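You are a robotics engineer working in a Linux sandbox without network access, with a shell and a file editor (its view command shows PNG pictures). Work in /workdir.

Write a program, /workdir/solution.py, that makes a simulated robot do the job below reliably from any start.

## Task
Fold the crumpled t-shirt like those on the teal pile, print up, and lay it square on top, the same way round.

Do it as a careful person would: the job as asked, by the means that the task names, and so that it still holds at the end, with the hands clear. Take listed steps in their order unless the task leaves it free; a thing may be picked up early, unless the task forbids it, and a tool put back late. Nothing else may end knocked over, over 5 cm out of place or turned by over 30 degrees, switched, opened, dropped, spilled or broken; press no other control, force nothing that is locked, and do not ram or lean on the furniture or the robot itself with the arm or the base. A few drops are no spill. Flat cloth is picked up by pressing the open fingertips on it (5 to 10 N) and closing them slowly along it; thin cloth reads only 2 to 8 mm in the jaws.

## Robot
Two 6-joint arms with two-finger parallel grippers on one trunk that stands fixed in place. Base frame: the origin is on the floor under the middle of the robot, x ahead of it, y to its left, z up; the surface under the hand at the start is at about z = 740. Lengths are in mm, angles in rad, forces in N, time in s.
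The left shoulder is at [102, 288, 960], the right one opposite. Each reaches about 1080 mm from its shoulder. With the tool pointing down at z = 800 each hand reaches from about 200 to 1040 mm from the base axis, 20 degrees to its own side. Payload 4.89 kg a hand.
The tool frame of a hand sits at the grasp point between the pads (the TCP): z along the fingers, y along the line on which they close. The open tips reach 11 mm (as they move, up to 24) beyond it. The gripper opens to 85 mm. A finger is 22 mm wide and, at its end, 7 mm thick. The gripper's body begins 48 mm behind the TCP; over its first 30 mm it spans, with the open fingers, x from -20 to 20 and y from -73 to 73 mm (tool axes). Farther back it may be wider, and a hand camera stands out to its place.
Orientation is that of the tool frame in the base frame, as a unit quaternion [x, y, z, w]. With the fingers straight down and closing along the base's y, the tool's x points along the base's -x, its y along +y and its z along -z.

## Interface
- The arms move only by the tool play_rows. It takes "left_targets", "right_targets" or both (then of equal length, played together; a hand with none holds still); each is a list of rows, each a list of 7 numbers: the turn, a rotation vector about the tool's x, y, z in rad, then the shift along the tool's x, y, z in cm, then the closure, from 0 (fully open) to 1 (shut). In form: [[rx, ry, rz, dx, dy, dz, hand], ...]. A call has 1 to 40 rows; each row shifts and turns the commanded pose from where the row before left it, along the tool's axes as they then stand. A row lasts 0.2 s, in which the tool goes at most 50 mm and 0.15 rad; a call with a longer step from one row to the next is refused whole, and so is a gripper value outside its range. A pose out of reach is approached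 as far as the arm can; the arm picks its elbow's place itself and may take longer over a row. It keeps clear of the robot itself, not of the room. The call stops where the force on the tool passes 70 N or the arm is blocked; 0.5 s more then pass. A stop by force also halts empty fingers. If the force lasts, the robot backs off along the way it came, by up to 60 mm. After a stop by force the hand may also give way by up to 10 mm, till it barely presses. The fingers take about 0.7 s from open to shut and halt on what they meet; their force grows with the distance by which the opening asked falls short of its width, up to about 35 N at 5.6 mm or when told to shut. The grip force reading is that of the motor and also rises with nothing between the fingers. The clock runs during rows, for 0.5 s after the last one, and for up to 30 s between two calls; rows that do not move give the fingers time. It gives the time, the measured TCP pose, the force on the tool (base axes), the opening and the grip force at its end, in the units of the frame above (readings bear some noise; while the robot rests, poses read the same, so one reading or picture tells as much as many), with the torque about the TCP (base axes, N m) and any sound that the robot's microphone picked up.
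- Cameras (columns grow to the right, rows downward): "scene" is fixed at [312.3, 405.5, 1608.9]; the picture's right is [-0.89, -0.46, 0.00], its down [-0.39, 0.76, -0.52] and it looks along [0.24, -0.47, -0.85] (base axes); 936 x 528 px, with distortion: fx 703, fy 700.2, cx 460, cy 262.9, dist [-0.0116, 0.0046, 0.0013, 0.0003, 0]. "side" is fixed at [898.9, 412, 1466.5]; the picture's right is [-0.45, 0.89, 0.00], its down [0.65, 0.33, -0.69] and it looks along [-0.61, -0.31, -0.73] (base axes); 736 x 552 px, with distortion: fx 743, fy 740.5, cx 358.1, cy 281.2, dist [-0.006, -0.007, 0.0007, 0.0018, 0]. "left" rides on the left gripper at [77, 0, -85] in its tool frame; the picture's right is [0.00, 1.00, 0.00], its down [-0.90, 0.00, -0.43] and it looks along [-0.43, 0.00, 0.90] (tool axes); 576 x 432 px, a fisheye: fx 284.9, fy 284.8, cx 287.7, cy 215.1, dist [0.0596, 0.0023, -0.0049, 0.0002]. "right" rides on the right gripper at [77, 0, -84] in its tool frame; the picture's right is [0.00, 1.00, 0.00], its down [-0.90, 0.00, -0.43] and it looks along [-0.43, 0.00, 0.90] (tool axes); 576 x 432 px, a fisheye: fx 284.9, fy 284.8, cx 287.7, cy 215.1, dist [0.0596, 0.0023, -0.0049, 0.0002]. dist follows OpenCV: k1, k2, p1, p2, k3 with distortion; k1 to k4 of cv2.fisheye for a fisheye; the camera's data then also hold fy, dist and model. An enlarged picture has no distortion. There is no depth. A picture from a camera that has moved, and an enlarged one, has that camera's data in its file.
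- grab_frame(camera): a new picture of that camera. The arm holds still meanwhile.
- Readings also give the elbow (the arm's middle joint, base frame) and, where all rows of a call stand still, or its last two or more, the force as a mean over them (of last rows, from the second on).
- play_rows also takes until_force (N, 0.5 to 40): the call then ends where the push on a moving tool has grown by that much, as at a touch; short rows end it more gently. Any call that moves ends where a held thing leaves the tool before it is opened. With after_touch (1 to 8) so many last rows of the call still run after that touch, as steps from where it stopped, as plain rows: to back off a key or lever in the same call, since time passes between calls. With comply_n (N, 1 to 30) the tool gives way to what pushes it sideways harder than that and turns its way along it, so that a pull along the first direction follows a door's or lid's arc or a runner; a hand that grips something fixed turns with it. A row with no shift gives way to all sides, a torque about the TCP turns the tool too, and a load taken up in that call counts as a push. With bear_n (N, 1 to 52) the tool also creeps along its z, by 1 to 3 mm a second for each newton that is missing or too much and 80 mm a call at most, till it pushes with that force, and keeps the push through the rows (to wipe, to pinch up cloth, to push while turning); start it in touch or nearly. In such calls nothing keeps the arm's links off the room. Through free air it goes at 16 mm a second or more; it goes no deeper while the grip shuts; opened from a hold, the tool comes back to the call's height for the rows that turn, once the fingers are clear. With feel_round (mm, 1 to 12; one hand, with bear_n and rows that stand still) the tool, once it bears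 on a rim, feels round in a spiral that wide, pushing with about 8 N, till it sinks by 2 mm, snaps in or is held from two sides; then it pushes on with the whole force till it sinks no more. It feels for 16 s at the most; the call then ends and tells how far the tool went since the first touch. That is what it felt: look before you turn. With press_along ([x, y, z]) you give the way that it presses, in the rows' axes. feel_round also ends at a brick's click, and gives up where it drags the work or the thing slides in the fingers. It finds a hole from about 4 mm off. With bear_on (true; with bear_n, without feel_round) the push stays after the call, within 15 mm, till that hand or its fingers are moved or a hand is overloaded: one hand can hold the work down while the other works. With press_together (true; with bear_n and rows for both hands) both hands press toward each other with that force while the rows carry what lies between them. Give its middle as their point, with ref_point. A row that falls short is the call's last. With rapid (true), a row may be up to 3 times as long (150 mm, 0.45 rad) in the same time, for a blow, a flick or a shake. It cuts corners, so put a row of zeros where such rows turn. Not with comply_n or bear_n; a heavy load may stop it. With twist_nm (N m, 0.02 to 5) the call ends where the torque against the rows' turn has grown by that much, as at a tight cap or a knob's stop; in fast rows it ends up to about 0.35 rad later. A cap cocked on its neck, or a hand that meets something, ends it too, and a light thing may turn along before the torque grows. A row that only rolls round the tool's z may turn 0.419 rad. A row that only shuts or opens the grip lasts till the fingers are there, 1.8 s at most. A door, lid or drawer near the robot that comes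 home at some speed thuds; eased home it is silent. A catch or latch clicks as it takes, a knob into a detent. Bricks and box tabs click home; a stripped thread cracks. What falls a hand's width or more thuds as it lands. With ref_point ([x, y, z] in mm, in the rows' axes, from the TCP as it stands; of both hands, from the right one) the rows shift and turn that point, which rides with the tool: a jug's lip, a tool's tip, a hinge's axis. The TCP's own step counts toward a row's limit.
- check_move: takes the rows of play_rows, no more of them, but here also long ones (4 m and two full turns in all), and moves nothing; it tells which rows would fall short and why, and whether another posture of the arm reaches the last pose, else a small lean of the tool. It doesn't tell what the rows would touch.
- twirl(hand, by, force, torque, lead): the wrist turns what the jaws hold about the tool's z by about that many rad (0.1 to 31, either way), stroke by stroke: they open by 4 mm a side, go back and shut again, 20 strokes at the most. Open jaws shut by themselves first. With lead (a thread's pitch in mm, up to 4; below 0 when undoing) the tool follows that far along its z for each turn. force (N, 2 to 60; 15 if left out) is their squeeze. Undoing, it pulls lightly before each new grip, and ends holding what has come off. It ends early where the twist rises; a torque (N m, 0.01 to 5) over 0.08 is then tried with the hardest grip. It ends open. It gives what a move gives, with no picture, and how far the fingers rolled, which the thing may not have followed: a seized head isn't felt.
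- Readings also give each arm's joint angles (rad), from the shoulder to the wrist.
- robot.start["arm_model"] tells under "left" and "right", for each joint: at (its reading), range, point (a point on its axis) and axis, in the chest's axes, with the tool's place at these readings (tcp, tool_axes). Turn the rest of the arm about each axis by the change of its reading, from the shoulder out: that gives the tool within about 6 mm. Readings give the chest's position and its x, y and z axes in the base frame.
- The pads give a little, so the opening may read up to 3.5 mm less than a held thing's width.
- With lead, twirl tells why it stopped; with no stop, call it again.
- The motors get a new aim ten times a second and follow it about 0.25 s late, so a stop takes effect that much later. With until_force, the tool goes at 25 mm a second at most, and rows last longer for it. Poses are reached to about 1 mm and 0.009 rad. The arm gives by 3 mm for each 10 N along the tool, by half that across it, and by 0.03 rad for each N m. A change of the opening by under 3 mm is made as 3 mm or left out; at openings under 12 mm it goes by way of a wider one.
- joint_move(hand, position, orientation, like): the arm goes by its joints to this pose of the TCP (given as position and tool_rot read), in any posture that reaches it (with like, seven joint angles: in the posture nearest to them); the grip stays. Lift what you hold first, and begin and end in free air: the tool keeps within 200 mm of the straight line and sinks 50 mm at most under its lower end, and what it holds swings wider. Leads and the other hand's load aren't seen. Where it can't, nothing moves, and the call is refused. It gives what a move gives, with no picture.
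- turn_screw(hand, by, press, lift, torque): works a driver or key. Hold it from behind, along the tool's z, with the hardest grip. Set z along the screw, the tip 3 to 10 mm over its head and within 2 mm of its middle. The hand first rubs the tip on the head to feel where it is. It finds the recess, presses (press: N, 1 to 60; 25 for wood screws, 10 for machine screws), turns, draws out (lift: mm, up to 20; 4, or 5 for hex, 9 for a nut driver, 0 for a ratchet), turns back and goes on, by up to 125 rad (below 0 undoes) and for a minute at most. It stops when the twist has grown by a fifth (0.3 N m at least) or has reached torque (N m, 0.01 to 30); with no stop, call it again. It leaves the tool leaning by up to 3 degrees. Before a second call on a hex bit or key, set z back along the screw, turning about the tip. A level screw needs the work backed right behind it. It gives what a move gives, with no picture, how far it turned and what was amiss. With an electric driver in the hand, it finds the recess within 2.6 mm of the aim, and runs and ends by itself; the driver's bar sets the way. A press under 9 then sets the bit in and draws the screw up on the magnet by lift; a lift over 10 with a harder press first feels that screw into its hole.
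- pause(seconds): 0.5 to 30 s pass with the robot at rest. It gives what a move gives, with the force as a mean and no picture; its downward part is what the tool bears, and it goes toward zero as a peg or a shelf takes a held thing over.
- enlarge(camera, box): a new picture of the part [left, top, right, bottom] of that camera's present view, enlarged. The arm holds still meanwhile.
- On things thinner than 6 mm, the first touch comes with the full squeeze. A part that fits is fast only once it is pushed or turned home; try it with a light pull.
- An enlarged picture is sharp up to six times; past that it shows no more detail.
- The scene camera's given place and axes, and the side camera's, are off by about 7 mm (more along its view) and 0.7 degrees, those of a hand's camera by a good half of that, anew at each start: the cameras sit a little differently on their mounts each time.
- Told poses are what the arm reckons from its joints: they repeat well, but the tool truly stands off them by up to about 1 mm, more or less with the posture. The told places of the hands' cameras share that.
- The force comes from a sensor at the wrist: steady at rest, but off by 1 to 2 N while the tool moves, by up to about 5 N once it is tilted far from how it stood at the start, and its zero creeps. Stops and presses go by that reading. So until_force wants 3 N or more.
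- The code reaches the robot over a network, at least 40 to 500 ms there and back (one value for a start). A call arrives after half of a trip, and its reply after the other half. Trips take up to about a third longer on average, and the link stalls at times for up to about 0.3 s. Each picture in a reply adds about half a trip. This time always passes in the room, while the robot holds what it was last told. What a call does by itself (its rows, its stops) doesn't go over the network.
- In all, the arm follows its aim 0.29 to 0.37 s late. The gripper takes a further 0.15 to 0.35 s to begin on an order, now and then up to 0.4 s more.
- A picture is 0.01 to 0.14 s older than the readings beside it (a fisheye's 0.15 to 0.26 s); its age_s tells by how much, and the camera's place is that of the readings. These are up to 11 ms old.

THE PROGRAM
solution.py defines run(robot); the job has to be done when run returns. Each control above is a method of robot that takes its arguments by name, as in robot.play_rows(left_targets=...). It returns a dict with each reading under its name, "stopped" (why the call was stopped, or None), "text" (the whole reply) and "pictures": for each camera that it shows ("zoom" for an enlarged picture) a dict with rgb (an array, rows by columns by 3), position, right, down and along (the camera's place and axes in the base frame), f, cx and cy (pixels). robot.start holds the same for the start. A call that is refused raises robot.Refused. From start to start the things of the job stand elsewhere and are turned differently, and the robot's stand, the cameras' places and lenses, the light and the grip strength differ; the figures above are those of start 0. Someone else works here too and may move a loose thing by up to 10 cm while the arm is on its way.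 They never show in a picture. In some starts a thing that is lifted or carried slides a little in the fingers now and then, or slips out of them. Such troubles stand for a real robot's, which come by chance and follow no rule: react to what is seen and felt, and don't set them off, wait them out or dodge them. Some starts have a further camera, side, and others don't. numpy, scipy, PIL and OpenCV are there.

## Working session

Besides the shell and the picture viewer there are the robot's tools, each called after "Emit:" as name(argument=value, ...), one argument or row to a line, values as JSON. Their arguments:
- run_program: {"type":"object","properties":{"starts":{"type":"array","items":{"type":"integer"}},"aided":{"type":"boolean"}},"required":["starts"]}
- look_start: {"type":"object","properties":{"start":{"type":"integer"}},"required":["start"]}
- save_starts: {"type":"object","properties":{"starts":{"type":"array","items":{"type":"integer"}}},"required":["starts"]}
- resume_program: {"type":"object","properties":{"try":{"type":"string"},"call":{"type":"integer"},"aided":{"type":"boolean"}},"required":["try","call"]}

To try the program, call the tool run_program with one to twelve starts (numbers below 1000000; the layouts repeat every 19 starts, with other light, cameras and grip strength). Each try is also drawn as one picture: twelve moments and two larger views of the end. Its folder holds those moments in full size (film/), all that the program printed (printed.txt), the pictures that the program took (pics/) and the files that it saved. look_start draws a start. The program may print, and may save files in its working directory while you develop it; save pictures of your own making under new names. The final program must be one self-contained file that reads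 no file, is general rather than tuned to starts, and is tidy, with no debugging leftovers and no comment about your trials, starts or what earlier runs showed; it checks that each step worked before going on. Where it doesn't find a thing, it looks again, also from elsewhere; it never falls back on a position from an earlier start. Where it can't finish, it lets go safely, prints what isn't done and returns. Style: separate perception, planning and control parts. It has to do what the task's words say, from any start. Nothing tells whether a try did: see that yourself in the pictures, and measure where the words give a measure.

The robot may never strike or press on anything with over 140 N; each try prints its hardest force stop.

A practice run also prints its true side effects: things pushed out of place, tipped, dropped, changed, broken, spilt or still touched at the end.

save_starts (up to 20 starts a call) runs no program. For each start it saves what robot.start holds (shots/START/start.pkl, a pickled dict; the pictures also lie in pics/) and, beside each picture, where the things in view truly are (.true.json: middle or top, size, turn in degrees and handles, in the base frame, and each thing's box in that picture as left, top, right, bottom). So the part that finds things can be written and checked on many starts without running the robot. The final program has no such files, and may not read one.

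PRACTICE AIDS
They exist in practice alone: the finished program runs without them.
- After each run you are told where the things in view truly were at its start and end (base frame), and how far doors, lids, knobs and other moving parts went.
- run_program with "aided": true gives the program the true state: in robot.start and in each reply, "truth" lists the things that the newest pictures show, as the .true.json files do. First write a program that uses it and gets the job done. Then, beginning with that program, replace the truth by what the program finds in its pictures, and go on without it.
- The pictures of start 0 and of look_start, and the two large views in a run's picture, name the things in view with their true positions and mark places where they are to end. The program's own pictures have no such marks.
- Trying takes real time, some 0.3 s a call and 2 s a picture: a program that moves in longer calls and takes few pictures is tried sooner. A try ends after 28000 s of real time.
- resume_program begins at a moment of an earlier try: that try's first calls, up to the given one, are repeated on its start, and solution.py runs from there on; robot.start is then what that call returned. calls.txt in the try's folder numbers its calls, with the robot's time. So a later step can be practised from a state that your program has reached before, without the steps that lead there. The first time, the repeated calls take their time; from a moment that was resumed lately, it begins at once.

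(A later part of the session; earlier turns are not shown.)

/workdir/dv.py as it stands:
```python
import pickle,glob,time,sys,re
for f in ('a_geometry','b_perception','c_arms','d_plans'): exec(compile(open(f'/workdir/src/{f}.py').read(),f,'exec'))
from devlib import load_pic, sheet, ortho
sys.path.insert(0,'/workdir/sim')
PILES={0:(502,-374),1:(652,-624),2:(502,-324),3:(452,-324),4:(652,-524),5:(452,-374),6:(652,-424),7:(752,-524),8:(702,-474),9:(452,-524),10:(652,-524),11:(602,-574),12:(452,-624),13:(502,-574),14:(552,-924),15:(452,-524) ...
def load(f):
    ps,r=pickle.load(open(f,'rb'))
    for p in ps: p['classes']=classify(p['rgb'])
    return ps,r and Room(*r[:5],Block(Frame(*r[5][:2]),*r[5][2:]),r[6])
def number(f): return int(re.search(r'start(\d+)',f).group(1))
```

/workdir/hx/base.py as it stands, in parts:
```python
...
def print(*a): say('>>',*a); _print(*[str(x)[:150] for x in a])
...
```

```bash
cd /workdir; cat src/b_perception.py
```

```text
# --------------------------------------------------------------------------
# Perception
# --------------------------------------------------------------------------

TABLE = 740.0        # height of the work surface
CELL = 3.0           # size of a cell of the plan views


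def project(picture, points):
    """Columns and rows at which a hand camera sees base-frame points; far off where it cannot."""
    offset = points - picture["position"]
    x, y, z = (offset @ picture[axis] for axis in ("right", "down", "along"))
    radius = np.hypot(x, y) + 1e-9
    angle = np.arctan2(radius, z)
    scale = angle * np.polyval([*picture["dist"][3::-1], 1], angle ** 2) / radius
    scale = np.where(angle < 1.2, scale, 1e9)
    return picture["f"] * x * scale + picture["cx"], picture["fy"] * y * scale + picture["cy"]


def classify(rgb):
    """Per pixel: brightness, and whether it is teal cloth, yellow print or orange print."""
    image = cv2.GaussianBlur(rgb.astype("f4"), (0, 0), 0.7) + 1
    grey = image.mean(2)
    image /= np.median(image[grey > np.percentile(grey, 75)], axis=0)
    red, green, blue = np.moveaxis(image, 2, 0)
    teal = (red < 0.38 * (green + blue)) & (green > 0.06) & (green < 0.8) & (blue < 1.4 * green)
    warm = (blue < 0.55 * red) & (red > 0.25)
    yellow = warm & (green > 0.68 * red)
    return np.dstack([np.log(grey), teal, yellow, warm & ~yellow]).astype("f4")


def free_sight(picture, chains):
    """The pixels that no finger and no arm (chains of spheres: x, y, z, radius) hides."""
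    free = np.ones(picture["rgb"].shape[:2], "u1")
    free[int(0.8 * len(free)):] = 0
    for chain in chains:
        chain = np.linspace(chain[:-1], chain[1:], 6).reshape(-1, 4)
        columns, rows = project(picture, chain[:, :3])
        sizes = 1.3 * picture["f"] * chain[:, 3] / norm(chain[:, :3] - picture["position"])
        for column, row, size in zip(columns, rows, sizes):
            if abs(column) + abs(row) < 3000:
                cv2.circle(free, (int(column), int(row)), int(size), 0, -1)
    return free


def signed_depth(mask):
    """How far each cell lies inside a region; negative outside."""
    return (ndi.distance_transform_edt(mask) - ndi.distance_transform_edt(~mask) + 0.5 - mask) * CELL


class Patch:
    """A region of the plan, with its outline."""

    def __init__(self, mask, origin):
        cells = np.argwhere(mask)
        low = cells.min(0) - 60
        self.origin = origin + low * CELL
        self.points = origin + cells * CELL
        self.area = len(cells) * CELL ** 2
        self.centre = self.points.mean(0)
        self.mask = np.zeros(cells.max(0) - low + 60, bool)
        self.mask[tuple((cells - low).T)] = True
        self.depths = ndi.gaussian_filter(signed_depth(self.mask), 0.7)
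        self.slopes = np.dstack(np.gradient(ndi.gaussian_filter(self.depths, 2)))
        contours = cv2.findContours(self.mask.astype("u1"), cv2.RETR_EXTERNAL, cv2.CHAIN_APPROX_NONE)[0]
        line = ndi.gaussian_filter1d(max(contours, key=len)[:, 0, ::-1] * CELL, 1, axis=0, mode="wrap")
        length = np.r_[0, np.cumsum(norm(np.diff(line, axis=0)))]
        marks = np.arange(0, length[-1], 6.0)
        line = self.origin + np.c_[np.interp(marks, length, line[:, 0]), np.interp(marks, length, line[:, 1])]
        self.normals = -self.inward(line)
        self.outline = line + self.normals * CELL / 2

    @classmethod
    def of_polygon(cls, corners):
        origin = corners.min(0)
        fine = np.round((corners - origin) / CELL * 8).astype("i4")
        mask = np.zeros(fine.max(0) // 8 + 2, "u1")
        cv2.fillPoly(mask, [fine[:, ::-1].copy()], 1, shift=3)
        return cls(mask > 0, origin)

    def cell(self, points):
        index = np.clip(np.rint((points - self.origin) / CELL), 0, np.array(self.mask.shape) - 1).astype(int)
        return index[..., 0], index[..., 1]

    def depth(self, points):
        """How far points lie inside the outline; negative outside."""
        return self.depths[self.cell(points)]

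    def inward(self, points):
        return unit(self.slopes[self.cell(points)])

    def tips(self):
        """The outline's jutting points as (point, inward direction, sharpness), the sharpest first."""
        fill = ndi.gaussian_filter(self.mask.astype("f4"), 28 / CELL)[self.cell(self.outline)]
        found = []
        for index in np.argsort(fill):
            point = self.outline[index]
            if fill[index] < 0.44 and all(norm(point - other) > 60 for other, _, _ in found):
                near = self.points[norm(self.points - point) < 50]
                found.append((point, unit(near.mean(0) - point), 1 - 2 * fill[index]))
        return found


class Plan:
    """What the pictures show on a level plane. Cloth is where no picture sees anything else."""

    def __init__(self, pictures, low, high, height=TABLE + 4):
        self.origin = np.array(low, float)
        self.grid = np.stack(np.meshgrid(*(np.arange(a, b, CELL) for a, b in zip(low, high)), indexing="ij"), -1)
        points = np.dstack([self.grid, np.full(self.grid.shape[:2], height)])
        layers = []
        for picture in pictures:
            maps = [part.astype("f4") for part in project(picture, points)]
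            layer = cv2.remap(picture["classes"], *maps, cv2.INTER_LINEAR)
            layer[cv2.remap(picture["free"], *maps, cv2.INTER_NEAREST) == 0] = np.nan
            layers.append(layer)
        layers = np.array(layers)
        sees = ~np.isnan(layers[..., 0])
        self.seen = sees.any(0)
        self.brightness = layers[..., 0]
        self.yellow, self.orange = (np.nansum(layers[..., k], 0) > 0.4 * sees.sum(0) for k in (2, 3))
        depths = np.zeros(sees.shape)
        for depth, layer, visible in zip(depths, layers, sees):
            cloth = ndi.binary_fill_holes(ndi.binary_closing(layer[..., 1:].sum(-1) > 0.5, iterations=2))
            depth[visible] = signed_depth(cloth | ~visible)[visible]
        self.cloth = (depths.sum(0) > 0) & (depths.min(0) > -5)
        self.parallax = np.ptp(depths, axis=0) * sees.all(0)

    def patches(self, allowed=True):
        """The larger pieces of cloth, the largest first."""
        labels, count = ndi.label(ndi.binary_opening(ndi.binary_fill_holes(self.cloth & allowed)))
        sizes = np.bincount(labels.ravel())[1:] * CELL ** 2
        return [Patch(labels == k + 1, self.origin) for k in np.argsort(-sizes) if sizes[k] > 12000]

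    def parallax_at(self, point):
        """How far the pictures disagree about the outline here: little where it lies on the plane."""
        return self.parallax[norm(self.grid - point) < 25].mean()

    def squares(self, patch):
        """The middles of the print's yellow and orange squares on a patch; None for a hidden one."""
        middles = []
        for colour in (self.yellow, self.orange):
            marks = ndi.binary_opening(ndi.binary_fill_holes(colour), iterations=2) & (patch.depth(self.grid) > 0)
            labels, count = ndi.label(ndi.binary_closing(marks, iterations=2))
            square = self.grid[labels == np.bincount(labels.ravel())[1:].argmax() + 1] if count else []
            middles.append(vec(cv2.minAreaRect(square.astype("f4"))[0]) if len(square) * CELL ** 2 > 1500 else None)
        return middles

    def edge(self, axis, start, sign, band):
        """Where the bare table top ends, going from `start` along an axis within a band of the other."""
        grid = np.moveaxis(self.grid, axis, 0)[::sign]
        along, other = grid[:, 0, axis], grid[0, :, 1 - axis]
        bare = np.where(ndi.binary_dilation(self.cloth, iterations=8), np.nan, self.brightness)
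        bare = np.moveaxis(bare, axis + 1, 0)[::sign, :, (other > band[0]) & (other < band[1])]
        steps = np.diff(bare, axis=0).reshape(len(bare) - 1, -1)
        slope = np.array([np.nanmedian(step) if np.isfinite(step).sum() > 20 else 0 for step in steps])
        falls = np.flatnonzero(((along[1:] - start) * sign > 0) & (np.convolve(slope, np.ones(10), "same") < -0.09))
        if not len(falls):
            raise Trouble("an edge of the table is not in view")
        return along[1 + falls[0] + slope[falls[0]:falls[0] + 20].argmin()]


class Frame(namedtuple("Frame", "origin angle")):
    """A place and heading on the plan. A shirt's x runs across it, its y from the collar to the hem."""

    def vector(self, local):
        axis = direction(self.angle)
        return np.asarray(local, float) @ np.array([axis, across(axis)])

    def point(self, local):
        return self.origin + self.vector(local)

    def local(self, points):
        return Frame(0, -self.angle).vector(points - self.origin)

    def relative(self, frame):
        """Another frame as seen from this one."""
        return Frame(self.local(frame.origin), wrap(frame.angle - self.angle))

    def absolute(self, frame):
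        return Frame(self.point(frame.origin), self.angle + frame.angle)


# The flat shirt: half of its outline from the back of the neck round to the hem, and its print.
HALF_OUTLINE = np.array([[0, 26], [42, 20], [76, 0], [92, 15], [201, 56], [358, 168],
                         [282, 287], [236, 268], [235, 665]], float)
SHIRT = Patch.of_polygon(np.vstack([HALF_OUTLINE, HALF_OUTLINE[:0:-1] * [-1, 1]]))
LENGTH = HALF_OUTLINE[-1, 1]
PRINT_LEVEL, PRINT_PITCH = 196.0, 138.0
PRINT_LEAD = 20.0    # how much nearer to the collar end the print of a well-laid shirt shows than the pile's


def print_frame(yellow, orange):
    """The shirt's frame as its two coloured squares give it, if both show at their proper distance."""
    if yellow is None or orange is None or abs(norm(yellow - orange) / PRINT_PITCH - 1) > 0.2:
        return None
    frame = Frame((yellow + orange) / 2, heading(yellow - orange))
    return Frame(frame.point([0, -PRINT_LEVEL]), frame.angle)


class Match:
    """The pose of the flat shirt that explains most of a patch's outline."""

    def __init__(self, patch, squares):
        self.patch = patch
        frames = [self.refine(frame) for frame in self.guesses()]
        printed = print_frame(*squares)
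        if printed:
            frames.append(self.refine(printed))

        def shows_print(frame):
            spots = [frame.point([side * PRINT_PITCH / 2, PRINT_LEVEL]) for side in (1, -1)]
            return sum(seen is not None and norm(seen - spot) < 50 for seen, spot in zip(squares, spots))

        scores = [self.score(frame.local(patch.outline), Frame(0, -frame.angle).vector(patch.normals), 7)
                  * 6 + 200 * shows_print(frame) for frame in frames]
        self.frame, self.quality = frames[np.argmax(scores)], max(scores)
        self.print_up = shows_print(self.frame) > 0

    @staticmethod
    def score(points, normals, spread):
        depth = SHIRT.depth(points)
        along = np.exp(-0.5 * (depth / spread) ** 2) * (dot(SHIRT.inward(points), normals) < -0.85)
        return (along - np.clip((-depth - 15) / 40, 0, 0.6)).sum(-1)

    def guesses(self):
        """The best distinct ways of laying a piece of the shirt's outline on a piece of the patch's."""
        def pieces(outline, every):
            ahead, behind = np.roll(outline, -7, 0)[::every], np.roll(outline, 7, 0)[::every]
            return (ahead + behind) / 2 @ [1, 1j], unit(ahead - behind) @ [1, 1j]

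        (places, runs), (own_places, own_runs) = pieces(self.patch.outline, 8), pieces(SHIRT.outline, 2)
        turns = (runs[:, None] / own_runs).ravel()
        origins = np.repeat(places, len(own_places)) - turns * np.tile(own_places, len(places))
        points = (self.patch.outline[::5] @ [1, 1j] - origins[:, None]) / turns[:, None]
        normals = self.patch.normals[::5] @ [1, 1j] / turns[:, None]
        scores = self.score(np.dstack([points.real, points.imag]), np.dstack([normals.real, normals.imag]), 12)
        kept = []
        for k in np.argsort(-scores)[:300]:
            if len(kept) < 12 and all(abs(origins[k] - origins[j]) + 300 * abs(turns[k] - turns[j]) > 60 for j in kept):
                kept.append(k)
        return [Frame(vec(origins[k].real, origins[k].imag), np.angle(turns[k])) for k in kept]

    def refine(self, frame, centre=np.zeros(2), radius=np.inf, spreads=(20, 14, 10, 8, 7, 7)):
        """The frame moved to fit the patch's outline, within a radius round a point of the shirt."""
        lever = min(radius, 300)
        for spread in spreads:
            points = frame.local(self.patch.outline)
            depth, inward = SHIRT.depth(points), SHIRT.inward(points)
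            agree = (dot(frame.vector(inward), self.patch.normals) < -0.8) & (norm(points - centre) < radius)
            weight = np.exp(-0.25 * (depth / spread) ** 2) * agree
            rates = np.c_[inward, dot(across(points - centre), inward) / lever] * weight[:, None]
            change = np.linalg.solve(rates.T @ rates + 0.3 * np.eye(3), rates.T @ (depth * weight))
            moved = Frame(frame.point(centre + change[:2]), frame.angle + change[2] / lever)
            frame = Frame(moved.point(-centre), moved.angle)
        return frame

    def fits(self, frame):
        """Which points of the flat shirt's outline the patch's outline follows."""
        points = frame.point(SHIRT.outline)
        return ((abs(self.patch.depth(points)) < 10)
                & (dot(self.patch.inward(points), frame.vector(SHIRT.normals)) < -0.75))

    def flatness(self, sign, frame):
        """The share of one half of the flat shirt's outline that the patch follows, starting from a frame."""
        frame = self.refine(frame, vec(200 * sign, 330), 400)
        return self.fits(frame)[SHIRT.outline[:, 0] * sign > 60].mean()

    def part(self, centre, radius):
        """The frame of the part of the shirt round a point of its outline, if that part lies flat."""
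        frame = self.refine(self.frame, centre, radius, (45, 35, 25, 18, 12, 9, 7))
        near = norm(SHIRT.outline - centre) < radius
        if self.fits(frame)[near].mean() > 0.7 and abs(wrap(frame.angle - self.frame.angle)) < 0.4:
            return frame
        return None


class Block(namedtuple("Block", "frame width length")):
    """The rectangle of a folded shirt; the frame's origin is the middle of its collar end."""

    def centre(self):
        return self.frame.point([0, self.length / 2])

    def moved(self, shift):
        return Block(Frame(self.frame.origin + shift, self.frame.angle), self.width, self.length)

    def at_y(self, y):
        return self.moved([0, y - self.centre()[1]])

    def upright(self):
        """Whether its collar points ahead, as on the pile at its own place, rather than sideways."""
        return abs(math.sin(self.frame.angle)) > 0.7

    def placed(self, centre, angle):
        return Block(Frame(Frame(vec(centre), angle).point([0, -self.length / 2]), angle), self.width, self.length)

    def distance(self, points):
        return (abs(self.frame.local(points) - [0, self.length / 2]) - [self.width / 2, self.length / 2]).max(-1)


Room = namedtuple("Room", "front back right left height pile pile_top")


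def boxiness(patch):
    """The share of its smallest enclosing rectangle that a patch fills."""
    return patch.area / np.prod(np.array(cv2.minAreaRect(patch.points.astype("f4"))[1]) + CELL)


def squared_frame(patch, frame):
    """A shirt's frame, turned about its print until it runs along the patch's long edges."""
    pivot, angle = frame.point([0, PRINT_LEVEL]), frame.angle
    for _ in range(2):
        turned = Frame(pivot, angle)
        points, normals = turned.local(patch.outline), Frame(0, -angle).vector(patch.normals)
        sides = [points[side * normals[:, 0] > 0.9] for side in (1, -1)]
        angle -= np.mean([np.polyfit(side[:, 1], side[:, 0], 1)[0] for side in sides if len(side) > 10] or [0])
    return Frame(Frame(pivot, angle).point([0, -PRINT_LEVEL]), angle)


def borders(patch, frame):
    """A folded shirt's outline points in its frame: the side at -x, the side at +x, the end at +y."""
    points, normals = frame.local(patch.outline), Frame(0, -frame.angle).vector(patch.normals)
    return points[normals[:, 0] < -0.7], points[normals[:, 0] > 0.7], points[normals[:, 1] > 0.7]


def measure_strip(plan, patch, width):
    """A shirt that lies print up with its sides folded under, and its worst fault as a share of what may pass."""
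    printed = print_frame(*plan.squares(patch))
    if not printed or boxiness(patch) < 0.7:
        return None, np.inf
    frame = squared_frame(patch, printed)
    low, high, end = (np.median(edge[:, axis]) for edge, axis in zip(borders(patch, frame), (0, 0, 1)))
    widest = np.ptp(frame.local(patch.outline)[:, 0])
    faults = ((high - low - width) / 17, (widest - width) / 27, (low + high) / 2 / 24, (end - LENGTH - 10) / 30,
              wrap(printed.angle - frame.angle) / 0.075, max(0.96 - boxiness(patch), 0) / 0.08)
    return Block(Frame(frame.point([(low + high) / 2, 0]), frame.angle), high - low, end), max(map(abs, faults))


def locate_print(pictures, near, height):
    """The frame of a folded shirt near a place, from its print and its long edges, and its patch."""
    plan = Plan(pictures, near - 330, near + 330, height)
    patch = max(plan.patches(), key=lambda p: p.depth(near), default=None)
    frame = patch and print_frame(*plan.squares(patch))
    if not frame:
        raise Trouble("the pile's print is not in view")
    return squared_frame(patch, frame), patch


def measure_pile(pictures, near):
    """The top shirt of the pile and its height, from two pictures of its print."""
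    eyes = np.array([picture["position"] for picture in pictures])
    spots = np.array([locate_print([picture], near, TABLE)[0].point([0, PRINT_LEVEL]) for picture in pictures])
    slopes = (eyes[:, :2] - spots) / (eyes[:, 2:] - TABLE)
    top = TABLE - (spots[0] - spots[1]) @ (slopes[0] - slopes[1]) / norm(slopes[0] - slopes[1]) ** 2
    frame, patch = locate_print(pictures, near, top - 0.3 * (top - TABLE))
    low, high = frame.local(patch.outline).min(0), frame.local(patch.outline).max(0)
    return Block(frame, 2 * min(-low[0], high[0]), high[1]), top


def stacking_flaw(pile, frame, patch):
    """The worst fault of a shirt on the pile, from its frame and the outline of both, as a share of what may pass."""
    aside, ahead = pile.frame.local(frame.point([0, PRINT_LEVEL])) - [0, PRINT_LEVEL]
    edges = borders(patch, frame)
    jutting = max(np.percentile(sign * edge[:, axis], 98) - np.median(sign * edge[:, axis])
                  for edge, axis, sign in zip(edges, (0, 0, 1), (-1, 1, 1)))
    points = pile.frame.local(patch.outline)
    faults = (aside / 24, (ahead + PRINT_LEAD) / 18, wrap(frame.angle - pile.frame.angle) / 0.07, jutting / 14,
              max(np.ptp(points[:, 0]) - pile.width, 0) / 28, max(abs(points[:, 0]).max() - pile.width / 2, 0) / 24,
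              pile.distance(patch.outline).max() / 29)
    return max(map(abs, faults))


def measure_room(pictures, pile, pile_top):
    plan = Plan(pictures, (100, -1400), (1500, 1400), TABLE)
    x, y = pile.centre()
    front, back = (plan.edge(0, x, sign, (y - 150, y + 900)) for sign in (-1, 1))
    right, left = (plan.edge(1, y, sign, (front + 20, back - 60)) for sign in (-1, 1))
    return Room(front, back, right, left, TABLE, pile, pile_top)
```

```bash
cd /workdir; cat oo.py; cat hx/base.py hx/cap.py; cat mk.py; cat sm.sh; ls runs | tail -30
```

```text
"""oo.py dir... : each open_out: gaps of the collar-side and hem-side hand, and the result"""
import sys,re
for d in sys.argv[1:]:
    L=open(d+'/log.txt').read().split('\n'); mir='DO change_sides' in L
    for i,l in enumerate(L):
        if l not in('DO open_out','DO fold_sides') or 'pinch' not in L[i+1]: continue
        b=next(x for x in L[i::-1] if x.startswith('match')); j=next((k for k in range(i,len(L)) if L[k].startswith(('match','folded'))),None)
        if j is None: continue
        seg=L[i:j]; g=lambda x:re.findall(r'gap (\S+) gf (\S+)',x)
        p=[x for x in seg if 'pinch n3' in x][0]; s=[x for x in seg if 'stretch' in x]; e=[x for x in seg if re.search(r'(spread|fold_sides) n',x)][-1]
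        dur=float(re.search(r'clk (\S+)',p).group(1))-float(re.search(r'clk (\S+)',seg[seg.index(p)-1]).group(1))
        o=-1 if mir else 1; f=lambda x:re.sub(r"match |up |area |False|\.0 |000|'|folded \[.*\] \S+",' ',x).replace('  ',' ')[:48]
        P=[[int(v) for v in q] for q in re.findall(r'[lr]\[(-?\d+), (-?\d+), (\d+)\]',s[0])] if s else [[0,0],[0,0]]
        print(d[-11:],l[3],f'{dur:.0f}s',*[f'{a[0]}>{c[0]}/{float(c[1]):.0f}' for a,c in list(zip(g(p),g(e)))[::o]],'span',P[0][1]-P[1][1],'|',f(b)[:32],'=>',f(L[j]))
# ---- dev harness: logging
import os as _os, re as _re, time as _time, pickle as _pickle, sys as _sys, traceback as _tb
_log=open('log.txt','a',buffering=1); _t0=_time.time(); _n=[0]
def say(*a): _print(*a,file=_log)
_print=print
def print(*a): say('>>',*a); _print(*[str(x)[:150] for x in a])
def _who(): return '/'.join([f.name for f in _tb.extract_stack() if f.filename==_who.__code__.co_filename and f.name not in('run','work','step','_call','_who','call','move','set_gaps','_pictures','f','go','begin','<genexpr>')][-2:])
_oc=Hands.call
def _call(s,rows,**o):
    _oc(s,rows,**o); _n[0]+=1; st=s.state
    say(f"#{_n[0]} {_who()} n{len(next(iter(rows.values())))} real {_time.time()-_t0:.0f} clk {st['clock']} {(st['stopped'] or '')[:70]}",*[f"{h[0]}{np.round(st[h+'_position']).astype(int).tolist()} F{st[h+'_contact_force']} gap {st[h+'_finger_gap']} gf {st[h+'_grip_force']}" for h in HANDS if h in rows])
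    extra=[l[:200] for l in st['text'].split('\n') if l and not _re.match(r'(clock|left_|right_|chest|left joints|right joints|stopped in row)',l)]
    if extra: say('    ',extra)
Hands.call=_call
_op=Hands.pictures
def _pictures(s,hands):
    ps=_op(s,hands); _n[0]+=len(ps)
    _pickle.dump(([{k:v for k,v in p.items() if k!='classes'} for p in ps],s.paths.room and [*s.paths.room[:5],[*s.paths.room.pile.frame,*s.paths.room.pile[1:]],s.paths.room.pile_top]),open(f'p{_n[0]:03d}.pkl','wb')); say(f'#{_n[0]} pictures',hands); return ps
Hands.pictures=_pictures
def snap(job,cam='scene'):
    r=job.hands.robot.grab_frame(camera=cam); _n[0]+=1; cv2.imwrite(f's{_n[0]:03d}_{cam}.jpg',r['pictures'][cam]['rgb'][:,:,::-1]); return r
_os_=Bench.survey
def _survey(s):
    _os_(s); r=s.room; say('room',np.round(r[:5]),'pile',r.pile.centre().round(),round(math.degrees(r.pile.frame.angle),1),np.round(r.pile[1:]),round(r.pile_top))
Bench.survey=_survey
_om=Match.__init__
def _match(s,patch,sq):
    _om(s,patch,sq); say('match',round(s.quality),'up',s.print_up,'area',patch.area,[round(float(s.flatness(g,Side(s,g).shoulder)),2) for g in (1,-1) if Side(s,g).shoulder and Side(s,g).hem],[''.join(k[0] for k in('shoulder','hem','corner') if getattr(Side(s,g),k)) for g in (1,-1)])
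Match.__init__=_match
def _wrap(name,c=Job):
    o=getattr(c,name)
    def f(s,*a,**k): say('DO',name); return o(s,*a,**k)
    setattr(c,name,f)
for _k in('draw_out','open_out','fold_sides','roll','clear_pile','set_aside','change_sides'): _wrap(_k)
for _k in('slide_pile','turn_pile'): _wrap(_k,Bench)
START=int(_re.search(r'start(\d+)',_os.getcwd()).group(1))
_ms=measure_strip
def measure_strip(plan,patch,width):
    f,flaw=_ms(plan,patch,width)
    if f:
        p=f.frame.relative(print_frame(*plan.squares(patch)))
        say('folded',f.centre().round(),round(math.degrees(f.frame.angle),1),'w',round(f.width),'W',round(np.ptp(f.frame.local(patch.outline)[:,0])),'l',round(f.length),'off',round(p.point([0,PRINT_LEVEL])[0]),'skew',round(math.degrees(p.angle),1),'box',round(boxiness(patch),2),'flaw',round(flaw,2))
    return f,flaw
_lp=Bench.find_pile
def _lap(s):
    was=s.room.pile; p=_lp(s); say('pile',p.centre().round(),round(math.degrees(p.frame.angle),1),'moved',was.frame.local(p.centre()).round()-[0,round(p.length/2)]); return p
Bench.find_pile=_lap
_sf=stacking_flaw
def stacking_flaw(pile,frame,patch):
    f=_sf(pile,frame,patch); l=pile.frame.local(patch.outline)-[0,pile.length/2]; r=pile.frame.relative(frame)
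    say('STACK',round(f,2),'print',(pile.frame.local(frame.point([0,PRINT_LEVEL]))-[0,PRINT_LEVEL]).round(),round(math.degrees(r.angle),1),'box',l.min(0).round(),l.max(0).round(),'W',round(np.ptp(l[:,0])),'pile',np.round(pile[1:]),'jut',[round(np.percentile(g*e[:,a],98)-np.median(g*e[:,a])) for e,a,g in zip(borders(patch,frame),(0,0,1),(-1,1,1))]); return f
_gf=Hands.pictures
def _pictures(s,hands):
    class R:
        def grab_frame(_,**k):
            r=rob.grab_frame(**k); t=[x for x in r.get('truth',[]) if 'shirt' in x['name']]
            if len(t)>1 and len(hands)==1: say('   truth',[[x['centre'],x.get('neck') or x.get('turn_deg',x.get('turn'))] for x in t])
            return r
    rob=s.robot; s.robot=R()
    try: return _gf(s,hands)
    finally: s.robot=rob
Hands.pictures=_pictures
_why=[]; _ot=Paths.tracks
def _tracks(s,now,legs):
    try: return _ot(s,now,legs)
    except Trouble as t: _why.append(str(t)[4:]); raise
Paths.tracks=_tracks
_og=Hands.go
def go(s,options,step):
    del _why[:]
    try: return _og(s,options,step)
    except Trouble as t: say('WHY',_who(),dict(Counter(_why))); raise
Hands.go=go
_ob=Hands.begin
def begin(s,ways):
    del _why[:]
    try: return _ob(s,ways)
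    except Trouble as t: say('WHY',_who(),dict(Counter(_why))); raise
Hands.begin=begin
_stp=Job.step
def step(s):
    if s.hands.state['clock']>CAP or _time.time()-_t0>REAL: say('>> HARNESS STOP'); raise SystemExit
    _stp(s)
Job.step=step
_rc=Job.recover
def recover(s):
    if s.hands.state['clock']>CAP+100 or _time.time()-_t0>REAL+600: say('>> HARNESS STOP'); raise SystemExit
    _rc(s)
Job.recover=recover
_run=run
def run(robot):
    try: _run(robot)
    except SystemExit: pass
CAP,REAL=330,3300
"""concatenate the parts; with an argument, append a dev harness"""
import sys,glob
src='\n\n'.join(open(f).read() for f in sorted(glob.glob('/workdir/src/[a-z]_*.py')))
open('/workdir/final.py','w').write(src)
if len(sys.argv)>1:
    src+='\n\n'+open('/workdir/hx/base.py').read()+'\n\n'+''.join(open(f'/workdir/hx/{a}.py').read() for a in sys.argv[1:] if a!='base')
open('/workdir/solution.py','w').write(src)
#!/bin/bash
for d in "$@"; do echo -n "${d##*/}: "; grep -E "^(match|DO|>>|folded|WHY|STACK|Traceback|${P:-xx})" $d/log.txt | cut -c1-160 | sed -E "s/match //; s/area ([0-9]+)[0-9]{3}\.0/a\1/; s/Trying again//; s/up False/-/; s/up True/UP/; s/DO //; s/'//g; s/_pile//; s/ +/ /g" | uniq | tr '\n' ';' | cut -c1-${W:-700}; echo; done
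016_start12
017_start12
018_start12
019_start12
020_start0
020_start12
020_start4
021_start0
021_start12
021_start14
021_start16
021_start4
021_start7
022_start20
022_start21
022_start22
022_start24
022_start25
022_start27
022_start28
022_start30
022_start31
022_start32
022_start33
022_start35
023_start20
023_start21
023_start27
023_start31
023_start33
```

```bash
cd /workdir; export OMP_NUM_THREADS=1; cat gr.py; python3 oo.py runs/021* runs/022* runs/023* 2>&1 | cut -c1-200 | head -90
```

```text
"""gr.py dir... : growth of the pile's outline by the packet"""
from dv import *
for d in sys.argv[1:]:
    L=open(d+'/log.txt').read().split('\n')
    for i,l in enumerate(L):
        if l!='DO roll': continue
        num=lambda xs:[int(re.match(r'#(\d+)',x).group(1)) for x in xs if 'pictures [' in x][:2]
        a,b=num(L[i::-1]),num(L[i:i+30])
        if len(b)<2: continue
        (p1,r),(p2,_),(p3,_),(p4,_)=[load(f'{d}/p{n:03d}.pkl') for n in a+b]
        for top in (r.pile_top,779):
            f,pa=locate_print(p1+p2,r.pile.centre(),top-4); g,pb=locate_print(p3+p4,r.pile.centre(),top+16)
            ex=lambda p:np.r_[-np.percentile(f.local(p.outline),1,0),np.percentile(f.local(p.outline),99,0)]
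            print(d[-11:],round(top),'pile',ex(pa).round(),'growth',(ex(pb)-ex(pa)).round(),'print',(f.local(g.point([0,196]))-[0,196]).round())
/021_start0 o 8s 4.0>3.2/35 7.2>6.8/20 span 576 |  1093 True 182385 [ sc ,  ] =>  1027   268560 [ shc , hc ]
/021_start0 o 4s 3.2>3.2/35 3.2>3.2/28 span 593 |  1027   268560 [ shc , hc ] =>  1695 True 287289 [ shc , hc ]
/021_start0 f 4s 3.2>2.9/34 4.0>3.6/35 span 628 |  1695 True 287289 [ shc , hc ] =>  w 281 l 660 off -2 jut 8 box 0.93 flaw 0.47
021_start12 o 3s 3.6>3.6/23 4.8>4.3/23 span 580 |  1190 True 180252 [ sc ,  ] =>  1176   277272 [ shc , hc ]
021_start12 o 4s 3.6>3.6/23 3.1>3.1/22 span 589 |  1176   277272 [ shc , hc ] =>  1621 True 282123 [ shc , hc ]
021_start12 f 9s 3.6>3.6/23 2.9>1.9/22 span 644 |  1621 True 282123 [ shc , hc ] =>  w 293 l 648 off -7 jut 10 box 0.93 flaw 0.62
021_start14 o 8s 3.1>2.8/12 5.3>4.3/31 span 589 |  921   206505 [ s , sc ] =>  888 True 251649 [ hc , sc ]
021_start14 o 3s 3.7>3.7/31 4.0>4.0/30 span 491 |  888 True 251649 [ hc , sc ] =>  959   254367 [ h , shc ]
021_start14 o 4s 3.1>3.1/31 7.1>5.9/15 span 501 |  959   254367 [ h , shc ] =>  986 True 257328 [ hc , sc ]
021_start14 o 4s 3.7>3.7/30 5.3>5.3/20 span 561 |  986 True 257328 [ hc , sc ] =>  952   259155 [ hc , shc ]
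021_start14 o 8s 4.0>3.1/31 4.7>4.3/31 span 574 |  952   259155 [ hc , shc ] =>  1591 True 268065 [ hc , shc ]
021_start14 f 3s 3.1>3.1/31 3.1>3.1/31 span 631 |  1591 True 268065 [ hc , shc ] =>  w 290 l 667 off -19 jut 9 box 0.92 flaw 1.43
021_start16 o 8s 4.0>4.0/15 3.5>3.5/44 span 614 |  964   186417 [ s , sc ] =>  1078 True 252108 [ hc , shc ]
021_start16 o 8s 3.2>3.2/44 2.4>1.9/44 span 601 |  1078 True 252108 [ hc , shc ] =>  781   265356 [ c , sc ]
021_start16 o 8s 3.5>3.5/44 2.4>1.9/44 span 596 |  781   265356 [ c , sc ] =>  1351 True 278172 [ hc , shc ]
021_start16 f 8s 3.5>3.2/14 3.5>3.5/16 span 644 |  1351 True 278172 [ hc , shc ] =>  w 298 l 666 off -35 jut 16 box 0.89 flaw 2.73
/021_start4 o 7s 7.2>3.6/22 6.4>6.0/13 span 536 |  1151   216036 [ sc , s ] =>  918 True 242469 [ sc , h ]
/021_start4 o 4s 4.0>4.0/26 4.4>4.4/25 span 537 |  918 True 242469 [ sc , h ] =>  964   262557 [ shc , hc ]
/021_start4 o 8s 3.6>3.6/25 6.0>4.0/24 span 568 |  964   262557 [ shc , hc ] =>  1055 True 260433 [ shc , hc ]
/021_start4 f 4s 3.2>3.2/25 3.6>3.6/24 span 626 |  1055 True 260433 [ shc , hc ] =>  w 300 l 655 off -2 jut 9 box 0.91 flaw 1.06
/021_start7 o 4s 3.2>3.2/35 4.1>3.5/36 span 600 |  1147 True 171783 [ sc ,  ] =>  1079   279918 [ shc , hc ]
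/021_start7 o 8s 4.1>4.1/11 3.2>3.2/36 span 611 |  1079   279918 [ shc , hc ] =>  1582 True 292356 [ shc , hc ]
/021_start7 f 7s 3.5>3.2/36 4.1>3.5/12 span 639 |  1582 True 292356 [ shc , hc ] =>  w 280 l 667 off 14 jut 6 box 0.95 flaw 1.04
022_start20 o 4s 3.7>3.1/39 4.3>4.3/39 span 573 |  1467 True 231444 [] [ sc , s ] =>  1116   273906 [0.86] [ shc , hc ]
022_start24 o 8s 2.4>1.7/25 5.3>4.8/25 span 625 |  1381 True 201519 [] [ sc , s ] =>  1070   270522 [0.88] [ shc , hc ]
022_start28 o 8s 6.9>3.6/28 4.3>4.3/28 span 595 |  1115 True 177120 [] [ sc ,  ] =>  1105   268911 [0.99] [ shc , hc ]
022_start30 o 8s 2.8>4.3/29 span 759 |  630   168318 [0.49] [ c , shc ] =>  1031 True 162585 [] [ sc , s ]
022_start31 o 4s 3.3>3.3/26 6.3>5.9/21 span 593 |  1533 True 233775 [] [ sc , s ] =>  1225   282717 [0.83] [ shc , hc ]
023_start20 o 8s 2.8>3.1/39 2.5>2.5/17 span 582 |  1110   221193 [0.97] [ shc , hc =>  828   281808 [0.61] [ shc , hc ]
023_start20 o 8s 3.1>3.1/39 2.8>2.5/39 span 608 |  828   281808 [0.61] [ shc , hc  =>  909 True 264510 [0.57] [ shc , hc ]
023_start20 o 8s 3.7>3.7/15 4.0>4.0/12 span 564 |  909 True 264510 [0.57] [ shc ,  =>  689   271818 [0.51] [ shc , hc ]
023_start20 o 8s 3.1>3.1/39 2.5>2.5/14 span 603 |  689   271818 [0.51] [ shc , hc  =>  834 True 256761 [] [ sc , hc ]
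023_start20 o 8s 2.8>2.8/19 3.1>3.1/39 span 593 |  1037   226791 [] [ sc , s ] =>  1350 True 272646 [0.88] [ shc , hc ]
023_start20 f 9s 4.0>4.0/13 3.7>3.7/39 span 632 |  1350 True 272646 [0.88] [ shc , =>  w 273 W 284 l 679 off 20 skew -0.5 box 0.94 fla
023_start21 o 8s 6.7>3.5/28 6.1>5.1/28 span 619 |  1378 True 217683 [] [ sc , s ] =>  730   256041 [0.36] [ shc , hc ]
023_start21 o 8s 2.9>2.9/14 3.2>2.9/28 span 604 |  730   256041 [0.36] [ shc , hc  =>  1166 True 268362 [0.56] [ shc , hc ]
023_start21 o 8s 3.8>3.2/28 3.8>3.2/28 span 577 |  1166 True 268362 [0.56] [ shc , =>  688   267345 [0.52] [ shc , hc ]
023_start21 o 8s 3.5>3.5/28 2.9>1.9/27 span 591 |  688   267345 [0.52] [ shc , hc  =>  848 True 245754 [0.4] [ shc , hc ]
023_start21 o 8s 3.8>3.2/28 3.8>2.9/27 span 566 |  848 True 245754 [0.4] [ shc , h =>  526   246222 [] [ hc ,  ]
023_start21 o 3s 3.5>6.1/21 span 646 |  1088   229365 [] [ s , sc ] =>  449   122355 [0.64] [ , shc ]
023_start27 o 7s 4.0>4.0/29 span 674 |  869   140319 [] [ , sc ] =>  456   121077 [] [ c , c ]
023_start31 o 4s 2.6>2.6/27 7.9>7.6/21 span 583 |  1539 True 203526 [] [ sc , s ] =>  1155   278865 [0.79] [ shc , hc ]
023_start31 o 8s 5.0>3.6/26 3.6>3.3/27 span 597 |  1155   278865 [0.79] [ shc , hc =>  1456 True 292239 [0.88] [ shc , hc ]
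023_start31 o 12s 4.0>3.6/27 2.3>2.0/27 span 612 |  1456 True 292239 [0.88] [ shc , =>  988   287775 [0.61] [ shc , hc ]
023_start31 o 7s 3.6>3.6/26 4.0>3.6/26 span 588 |  988   287775 [0.61] [ shc , hc  =>  1358 True 278802 [0.84] [ shc , hc ]
023_start31 o 8s 3.6>3.6/27 4.3>3.6/27 span 588 |  1358 True 278802 [0.84] [ shc , =>  1159   282087 [0.79] [ shc , hc ]
023_start31 o 8s 3.3>3.3/27 4.3>3.3/27 span 598 |  1506 True 206460 [] [ sc , s ] =>  770   243252 [] [ s , c ]
023_start33 o 4s 3.6>3.2/27 4.8>4.4/28 span 609 |  1086   213777 [] [ s , sc ] =>  951 True 251073 [0.49] [ h , shc ]
023_start33 o 8s 2.8>2.8/28 3.6>3.2/27 span 603 |  951 True 251073 [0.49] [ h , sh =>  1344   280017 [0.98] [ hc , shc ]
023_start33 o 8s 4.4>3.6/28 2.4>2.0/27 span 607 |  1344   280017 [0.98] [ hc , shc =>  1109 True 283635 [0.56] [ hc , shc ]
023_start33 o 8s 3.6>3.6/28 2.8>2.4/28 span 608 |  1109 True 283635 [0.56] [ hc ,  =>  767   270837 [0.59] [ hc , shc ]
023_start33 o 8s 4.0>4.0/28 3.6>2.8/28 span 599 |  767   270837 [0.59] [ hc , shc  =>  880 True 263754 [0.52] [ hc , shc ]
```

```bash
cd /workdir; export OMP_NUM_THREADS=1; cat sq.py; cat dv.py | head -60; grep -nE "^(match|DO|#[0-9]+ pictures)" runs/023_start20/log.txt | cut -c1-90 | head -50; nproc
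```

```text
"""sq.py dir... : every look at the loose shirt, with the next pinch points"""
from dv import *
ims=[]; S=float(__import__('os').environ.get('S',3)); C=int(__import__('os').environ.get('C',6))
for d in sys.argv[1:]:
    d,*rg=d.split(':'); L=open(d+'/log.txt').read().split('\n')
    for i,l in enumerate(L):
        if "pictures ('left', 'right')" not in l or i<8: continue
        n=int(re.match(r'#(\d+)',l).group(1))
        if n<14 or rg and not int(rg[0])<=n<=int(rg[1]): continue
        ps,room=load(f'{d}/p{n:03d}.pkl')
        plan=Plan(ps,(room.front-12,room.right),(room.back,room.left)); pp=plan.patches(room.pile.distance(plan.grid)>30)
        c=pp[0].centre if pp else room.pile.centre(); xr=(c[0]-400,c[0]+400); yr=(c[1]-460,c[1]+460)
        k=np.argmin([norm(p['position'][:2]-c) for p in ps])
        im=ortho(ps[k],744,xr,yr,S,False); im=np.ascontiguousarray((255*(im/255.)**.6).astype('u1'))
        px=lambda q:(int((yr[1]-q[1])/S),int((xr[1]-q[0])/S))
        nx=next((x for x in L[i:i+16] if 'pinch n3' in x),'')
        for q in re.findall(r'[lr]\[(-?\d+), (-?\d+),',nx): cv2.circle(im,px([int(v) for v in q]),3,(255,0,255),-1)
        cv2.putText(im,f'{d[-7:]} {n}',(3,14),0,.45,(255,0,0),1); ims.append(im)
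cv2.imwrite('v/a.png',sheet(ims,min(C,len(ims))))
import pickle,glob,time,sys,re
for f in ('a_geometry','b_perception','c_arms','d_plans'): exec(compile(open(f'/workdir/src/{f}.py').read(),f,'exec'))
from devlib import load_pic, sheet, ortho
sys.path.insert(0,'/workdir/sim')
PILES={0:(502,-374),1:(652,-624),2:(502,-324),3:(452,-324),4:(652,-524),5:(452,-374),6:(652,-424),7:(752,-524),8:(702,-474),9:(452,-524),10:(652,-524),11:(602,-574),12:(452,-624),13:(502,-574),14:(552,-924),15:(452,-524),16:(702,-674),17:(502,-324),18:(452,-524)}
def load(f):
    ps,r=pickle.load(open(f,'rb'))
    for p in ps: p['classes']=classify(p['rgb'])
    return ps,r and Room(*r[:5],Block(Frame(*r[5][:2]),*r[5][2:]),r[6])
def number(f): return int(re.search(r'start(\d+)',f).group(1))
2:#3 pictures ('left', 'right')
4:#6 pictures ('left', 'right')
6:#8 pictures ['right']
9:#10 pictures ['right']
12:#13 pictures ('left', 'right')
13:match 245 up False area 41211.0 [] ['hc', '']
17:DO draw_out
22:#20 pictures ['left']
33:#32 pictures ('left', 'right')
34:match 538 up False area 146241.0 [] ['hc', 'c']
38:DO draw_out
43:#39 pictures ['left']
54:#51 pictures ('left', 'right')
55:match 1110 up False area 221193.0 [0.97] ['shc', 'hc']
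56:DO open_out
66:#62 pictures ('left', 'right')
67:match 828 up False area 281808.0 [0.61] ['shc', 'hc']
68:DO open_out
79:#74 pictures ('left', 'right')
80:match 909 up True area 264510.0 [0.57] ['shc', 'hc']
81:DO open_out
91:#85 pictures ('left', 'right')
92:match 689 up False area 271818.0 [0.51] ['shc', 'hc']
93:DO open_out
103:#96 pictures ('left', 'right')
104:match 834 up True area 256761.0 [] ['sc', 'hc']
108:DO draw_out
112:#103 pictures ['right']
122:#114 pictures ('left', 'right')
123:match 1037 up False area 226791.0 [] ['sc', 's']
124:DO open_out
134:#125 pictures ('left', 'right')
135:match 1350 up True area 272646.0 [0.88] ['shc', 'hc']
136:DO fold_sides
147:#137 pictures ('left', 'right')
150:#139 pictures ['right']
153:#141 pictures ['right']
155:DO slide_pile
162:#148 pictures ['right']
165:#150 pictures ['right']
167:DO turn_pile
175:#158 pictures ['right']
178:#160 pictures ['right']
180:DO roll
190:#170 pictures ['right']
193:#172 pictures ['right']
1
```

```bash
cd /workdir; export OMP_NUM_THREADS=1; S=0.33 C=5 python3 sq.py runs/023_start20 runs/023_start31 runs/023_start33 2>&1 | tail -3; python3 -c "
from PIL import Image; print(Image.open('v/a.png').size)"
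```

```text
(13940, 12125)
PIL/Image.py:3578: DecompressionBombWarning: Image size (169022500 pixels) exceeds limit of 89478485 pixels, could be decompression bomb DOS attack.
  warnings.warn(
```

```bash
cd /workdir; export OMP_NUM_THREADS=1; S=3.2 C=5 python3 sq.py runs/023_start20:20:130 runs/023_start31 runs/023_start33 2>&1 | tail -3; python3 -c "
from PIL import Image; print(Image.open('v/a.png').size)"
```

```text
(1440, 1255)
```

View /workdir/v/a.png

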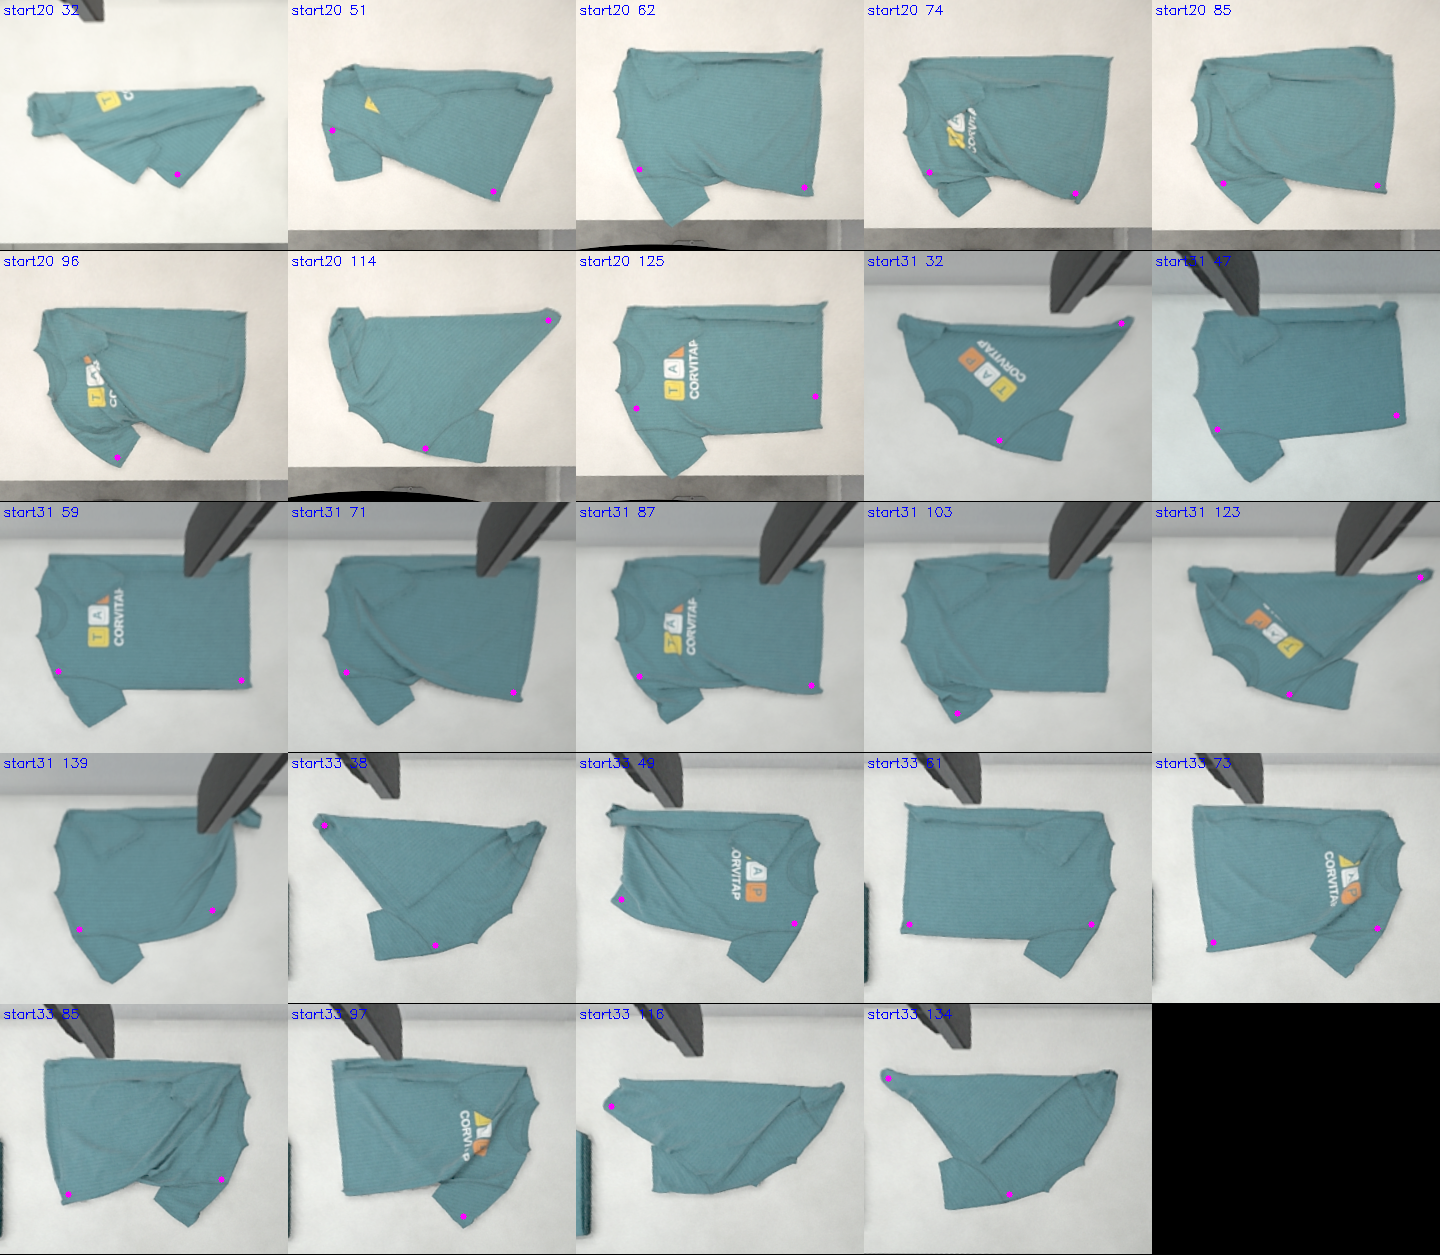

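```bash
cd /workdir; ls hx; cat hx/res.py; sed -n 55,80p runs/023_start33/calls.txt | cut -c1-160; grep -E "^room" runs/023_start*/log.txt; cat ed.py
```

```text
base.py
cap.py
easy.py
exp1.py
exp2.py
exp3.py
exp4.py
exp5.py
exp6.py
exp7.py
exp8.py
exp9.py
fail.py
film.py
pile.py
push.py
res.py
short.py
stop.py
survey.py
# ---- dev harness: resuming
def resumed(robot,pkl):
    say('start keys',list(robot.start))
    first=_pickle.load(open(f'/workdir/shots/{START%19}/start.pkl','rb'))
    for k,v in first.items():
        if k in('arm_model','chest position','chest axes'): robot.start.setdefault(k,v)
    job=Job(robot); ps,r=_pickle.load(open('/workdir/runs/'+pkl,'rb'))
    job.room=job.paths.room=Room(*r[:5],Block(Frame(*r[5][:2]),*r[5][2:]),r[6])
    if 'left_position' not in robot.start: job.hands.state=robot.pause(seconds=0.5)
    job.hands.gaps={h:(0 if job.hands.state[h+'_finger_gap']<15 else FULL_GAP) for h in HANDS}
    for p in ps: p['classes']=classify(p['rgb'])
    room=job.room
    plan=Plan(ps,(room.front-12,room.right),(room.back,room.left)); patch=plan.patches(room.pile.distance(plan.grid)>45)[0]
    return job,plan,patch
def shot(job,tag,cams=HANDS):
    for c in cams:
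        r=job.hands.robot.grab_frame(camera=c); _n[0]+=1; cv2.imwrite(f'x_{tag}_{c}.jpg',r['pictures'][c]['rgb'][:,:,::-1])
55 121.7 s play_rows
56 125.9 s play_rows
57 127.4 s play_rows
58 129.0 s play_rows
59 131.7 s play_rows
60 131.8 s grab_frame
61 131.9 s grab_frame
62 135.2 s play_rows
63 137.2 s play_rows
64 145.5 s play_rows
65 147.4 s play_rows
66 150.5 s play_rows
67 152.1 s play_rows
68 155.6 s play_rows
69 158.2 s play_rows
70 159.5 s play_rows
71 161.7 s play_rows
72 161.7 s grab_frame
73 161.9 s grab_frame
74 165.7 s play_rows
75 167.7 s play_rows
76 175.6 s play_rows
77 177.3 s play_rows
78 180.3 s play_rows
79 182.9 s play_rows
80 187.1 s play_rows
runs/023_start20/log.txt:room [ 397. 1213. -899.  562.  740.] pile [ 648. -631.] 90.6 [283. 354.] 773
runs/023_start21/log.txt:room [ 247. 1048. -587.  883.  740.] pile [ 501. -327.] 90.3 [281. 353.] 773
runs/023_start27/log.txt:room [ 442. 1243. -734.  715.  740.] pile [ 696. -475.] 90.8 [281. 354.] 762
runs/023_start31/log.txt:room [ 196. 1000. -899.  568.  740.] pile [ 447. -629.] 90.1 [286. 356.] 778
runs/023_start33/log.txt:room [  295.  1090. -1184.   274.   740.] pile [ 547. -927.] 90.1 [279. 353.] 771
def sub(p,*pairs):
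    p='/workdir/'+p; s=open(p).read()
    for a,b in zip(pairs[::2],pairs[1::2]):
        assert s.count(a)==1,(p,a,s.count(a)); s=s.replace(a,b)
    open(p,'w').write(s)
def between(p,a,b,new):
    p='/workdir/'+p; s=open(p).read(); i=s.index(a); j=s.index(b,i+1) if b else len(s)
    open(p,'w').write(s[:i]+new+s[j:])
```

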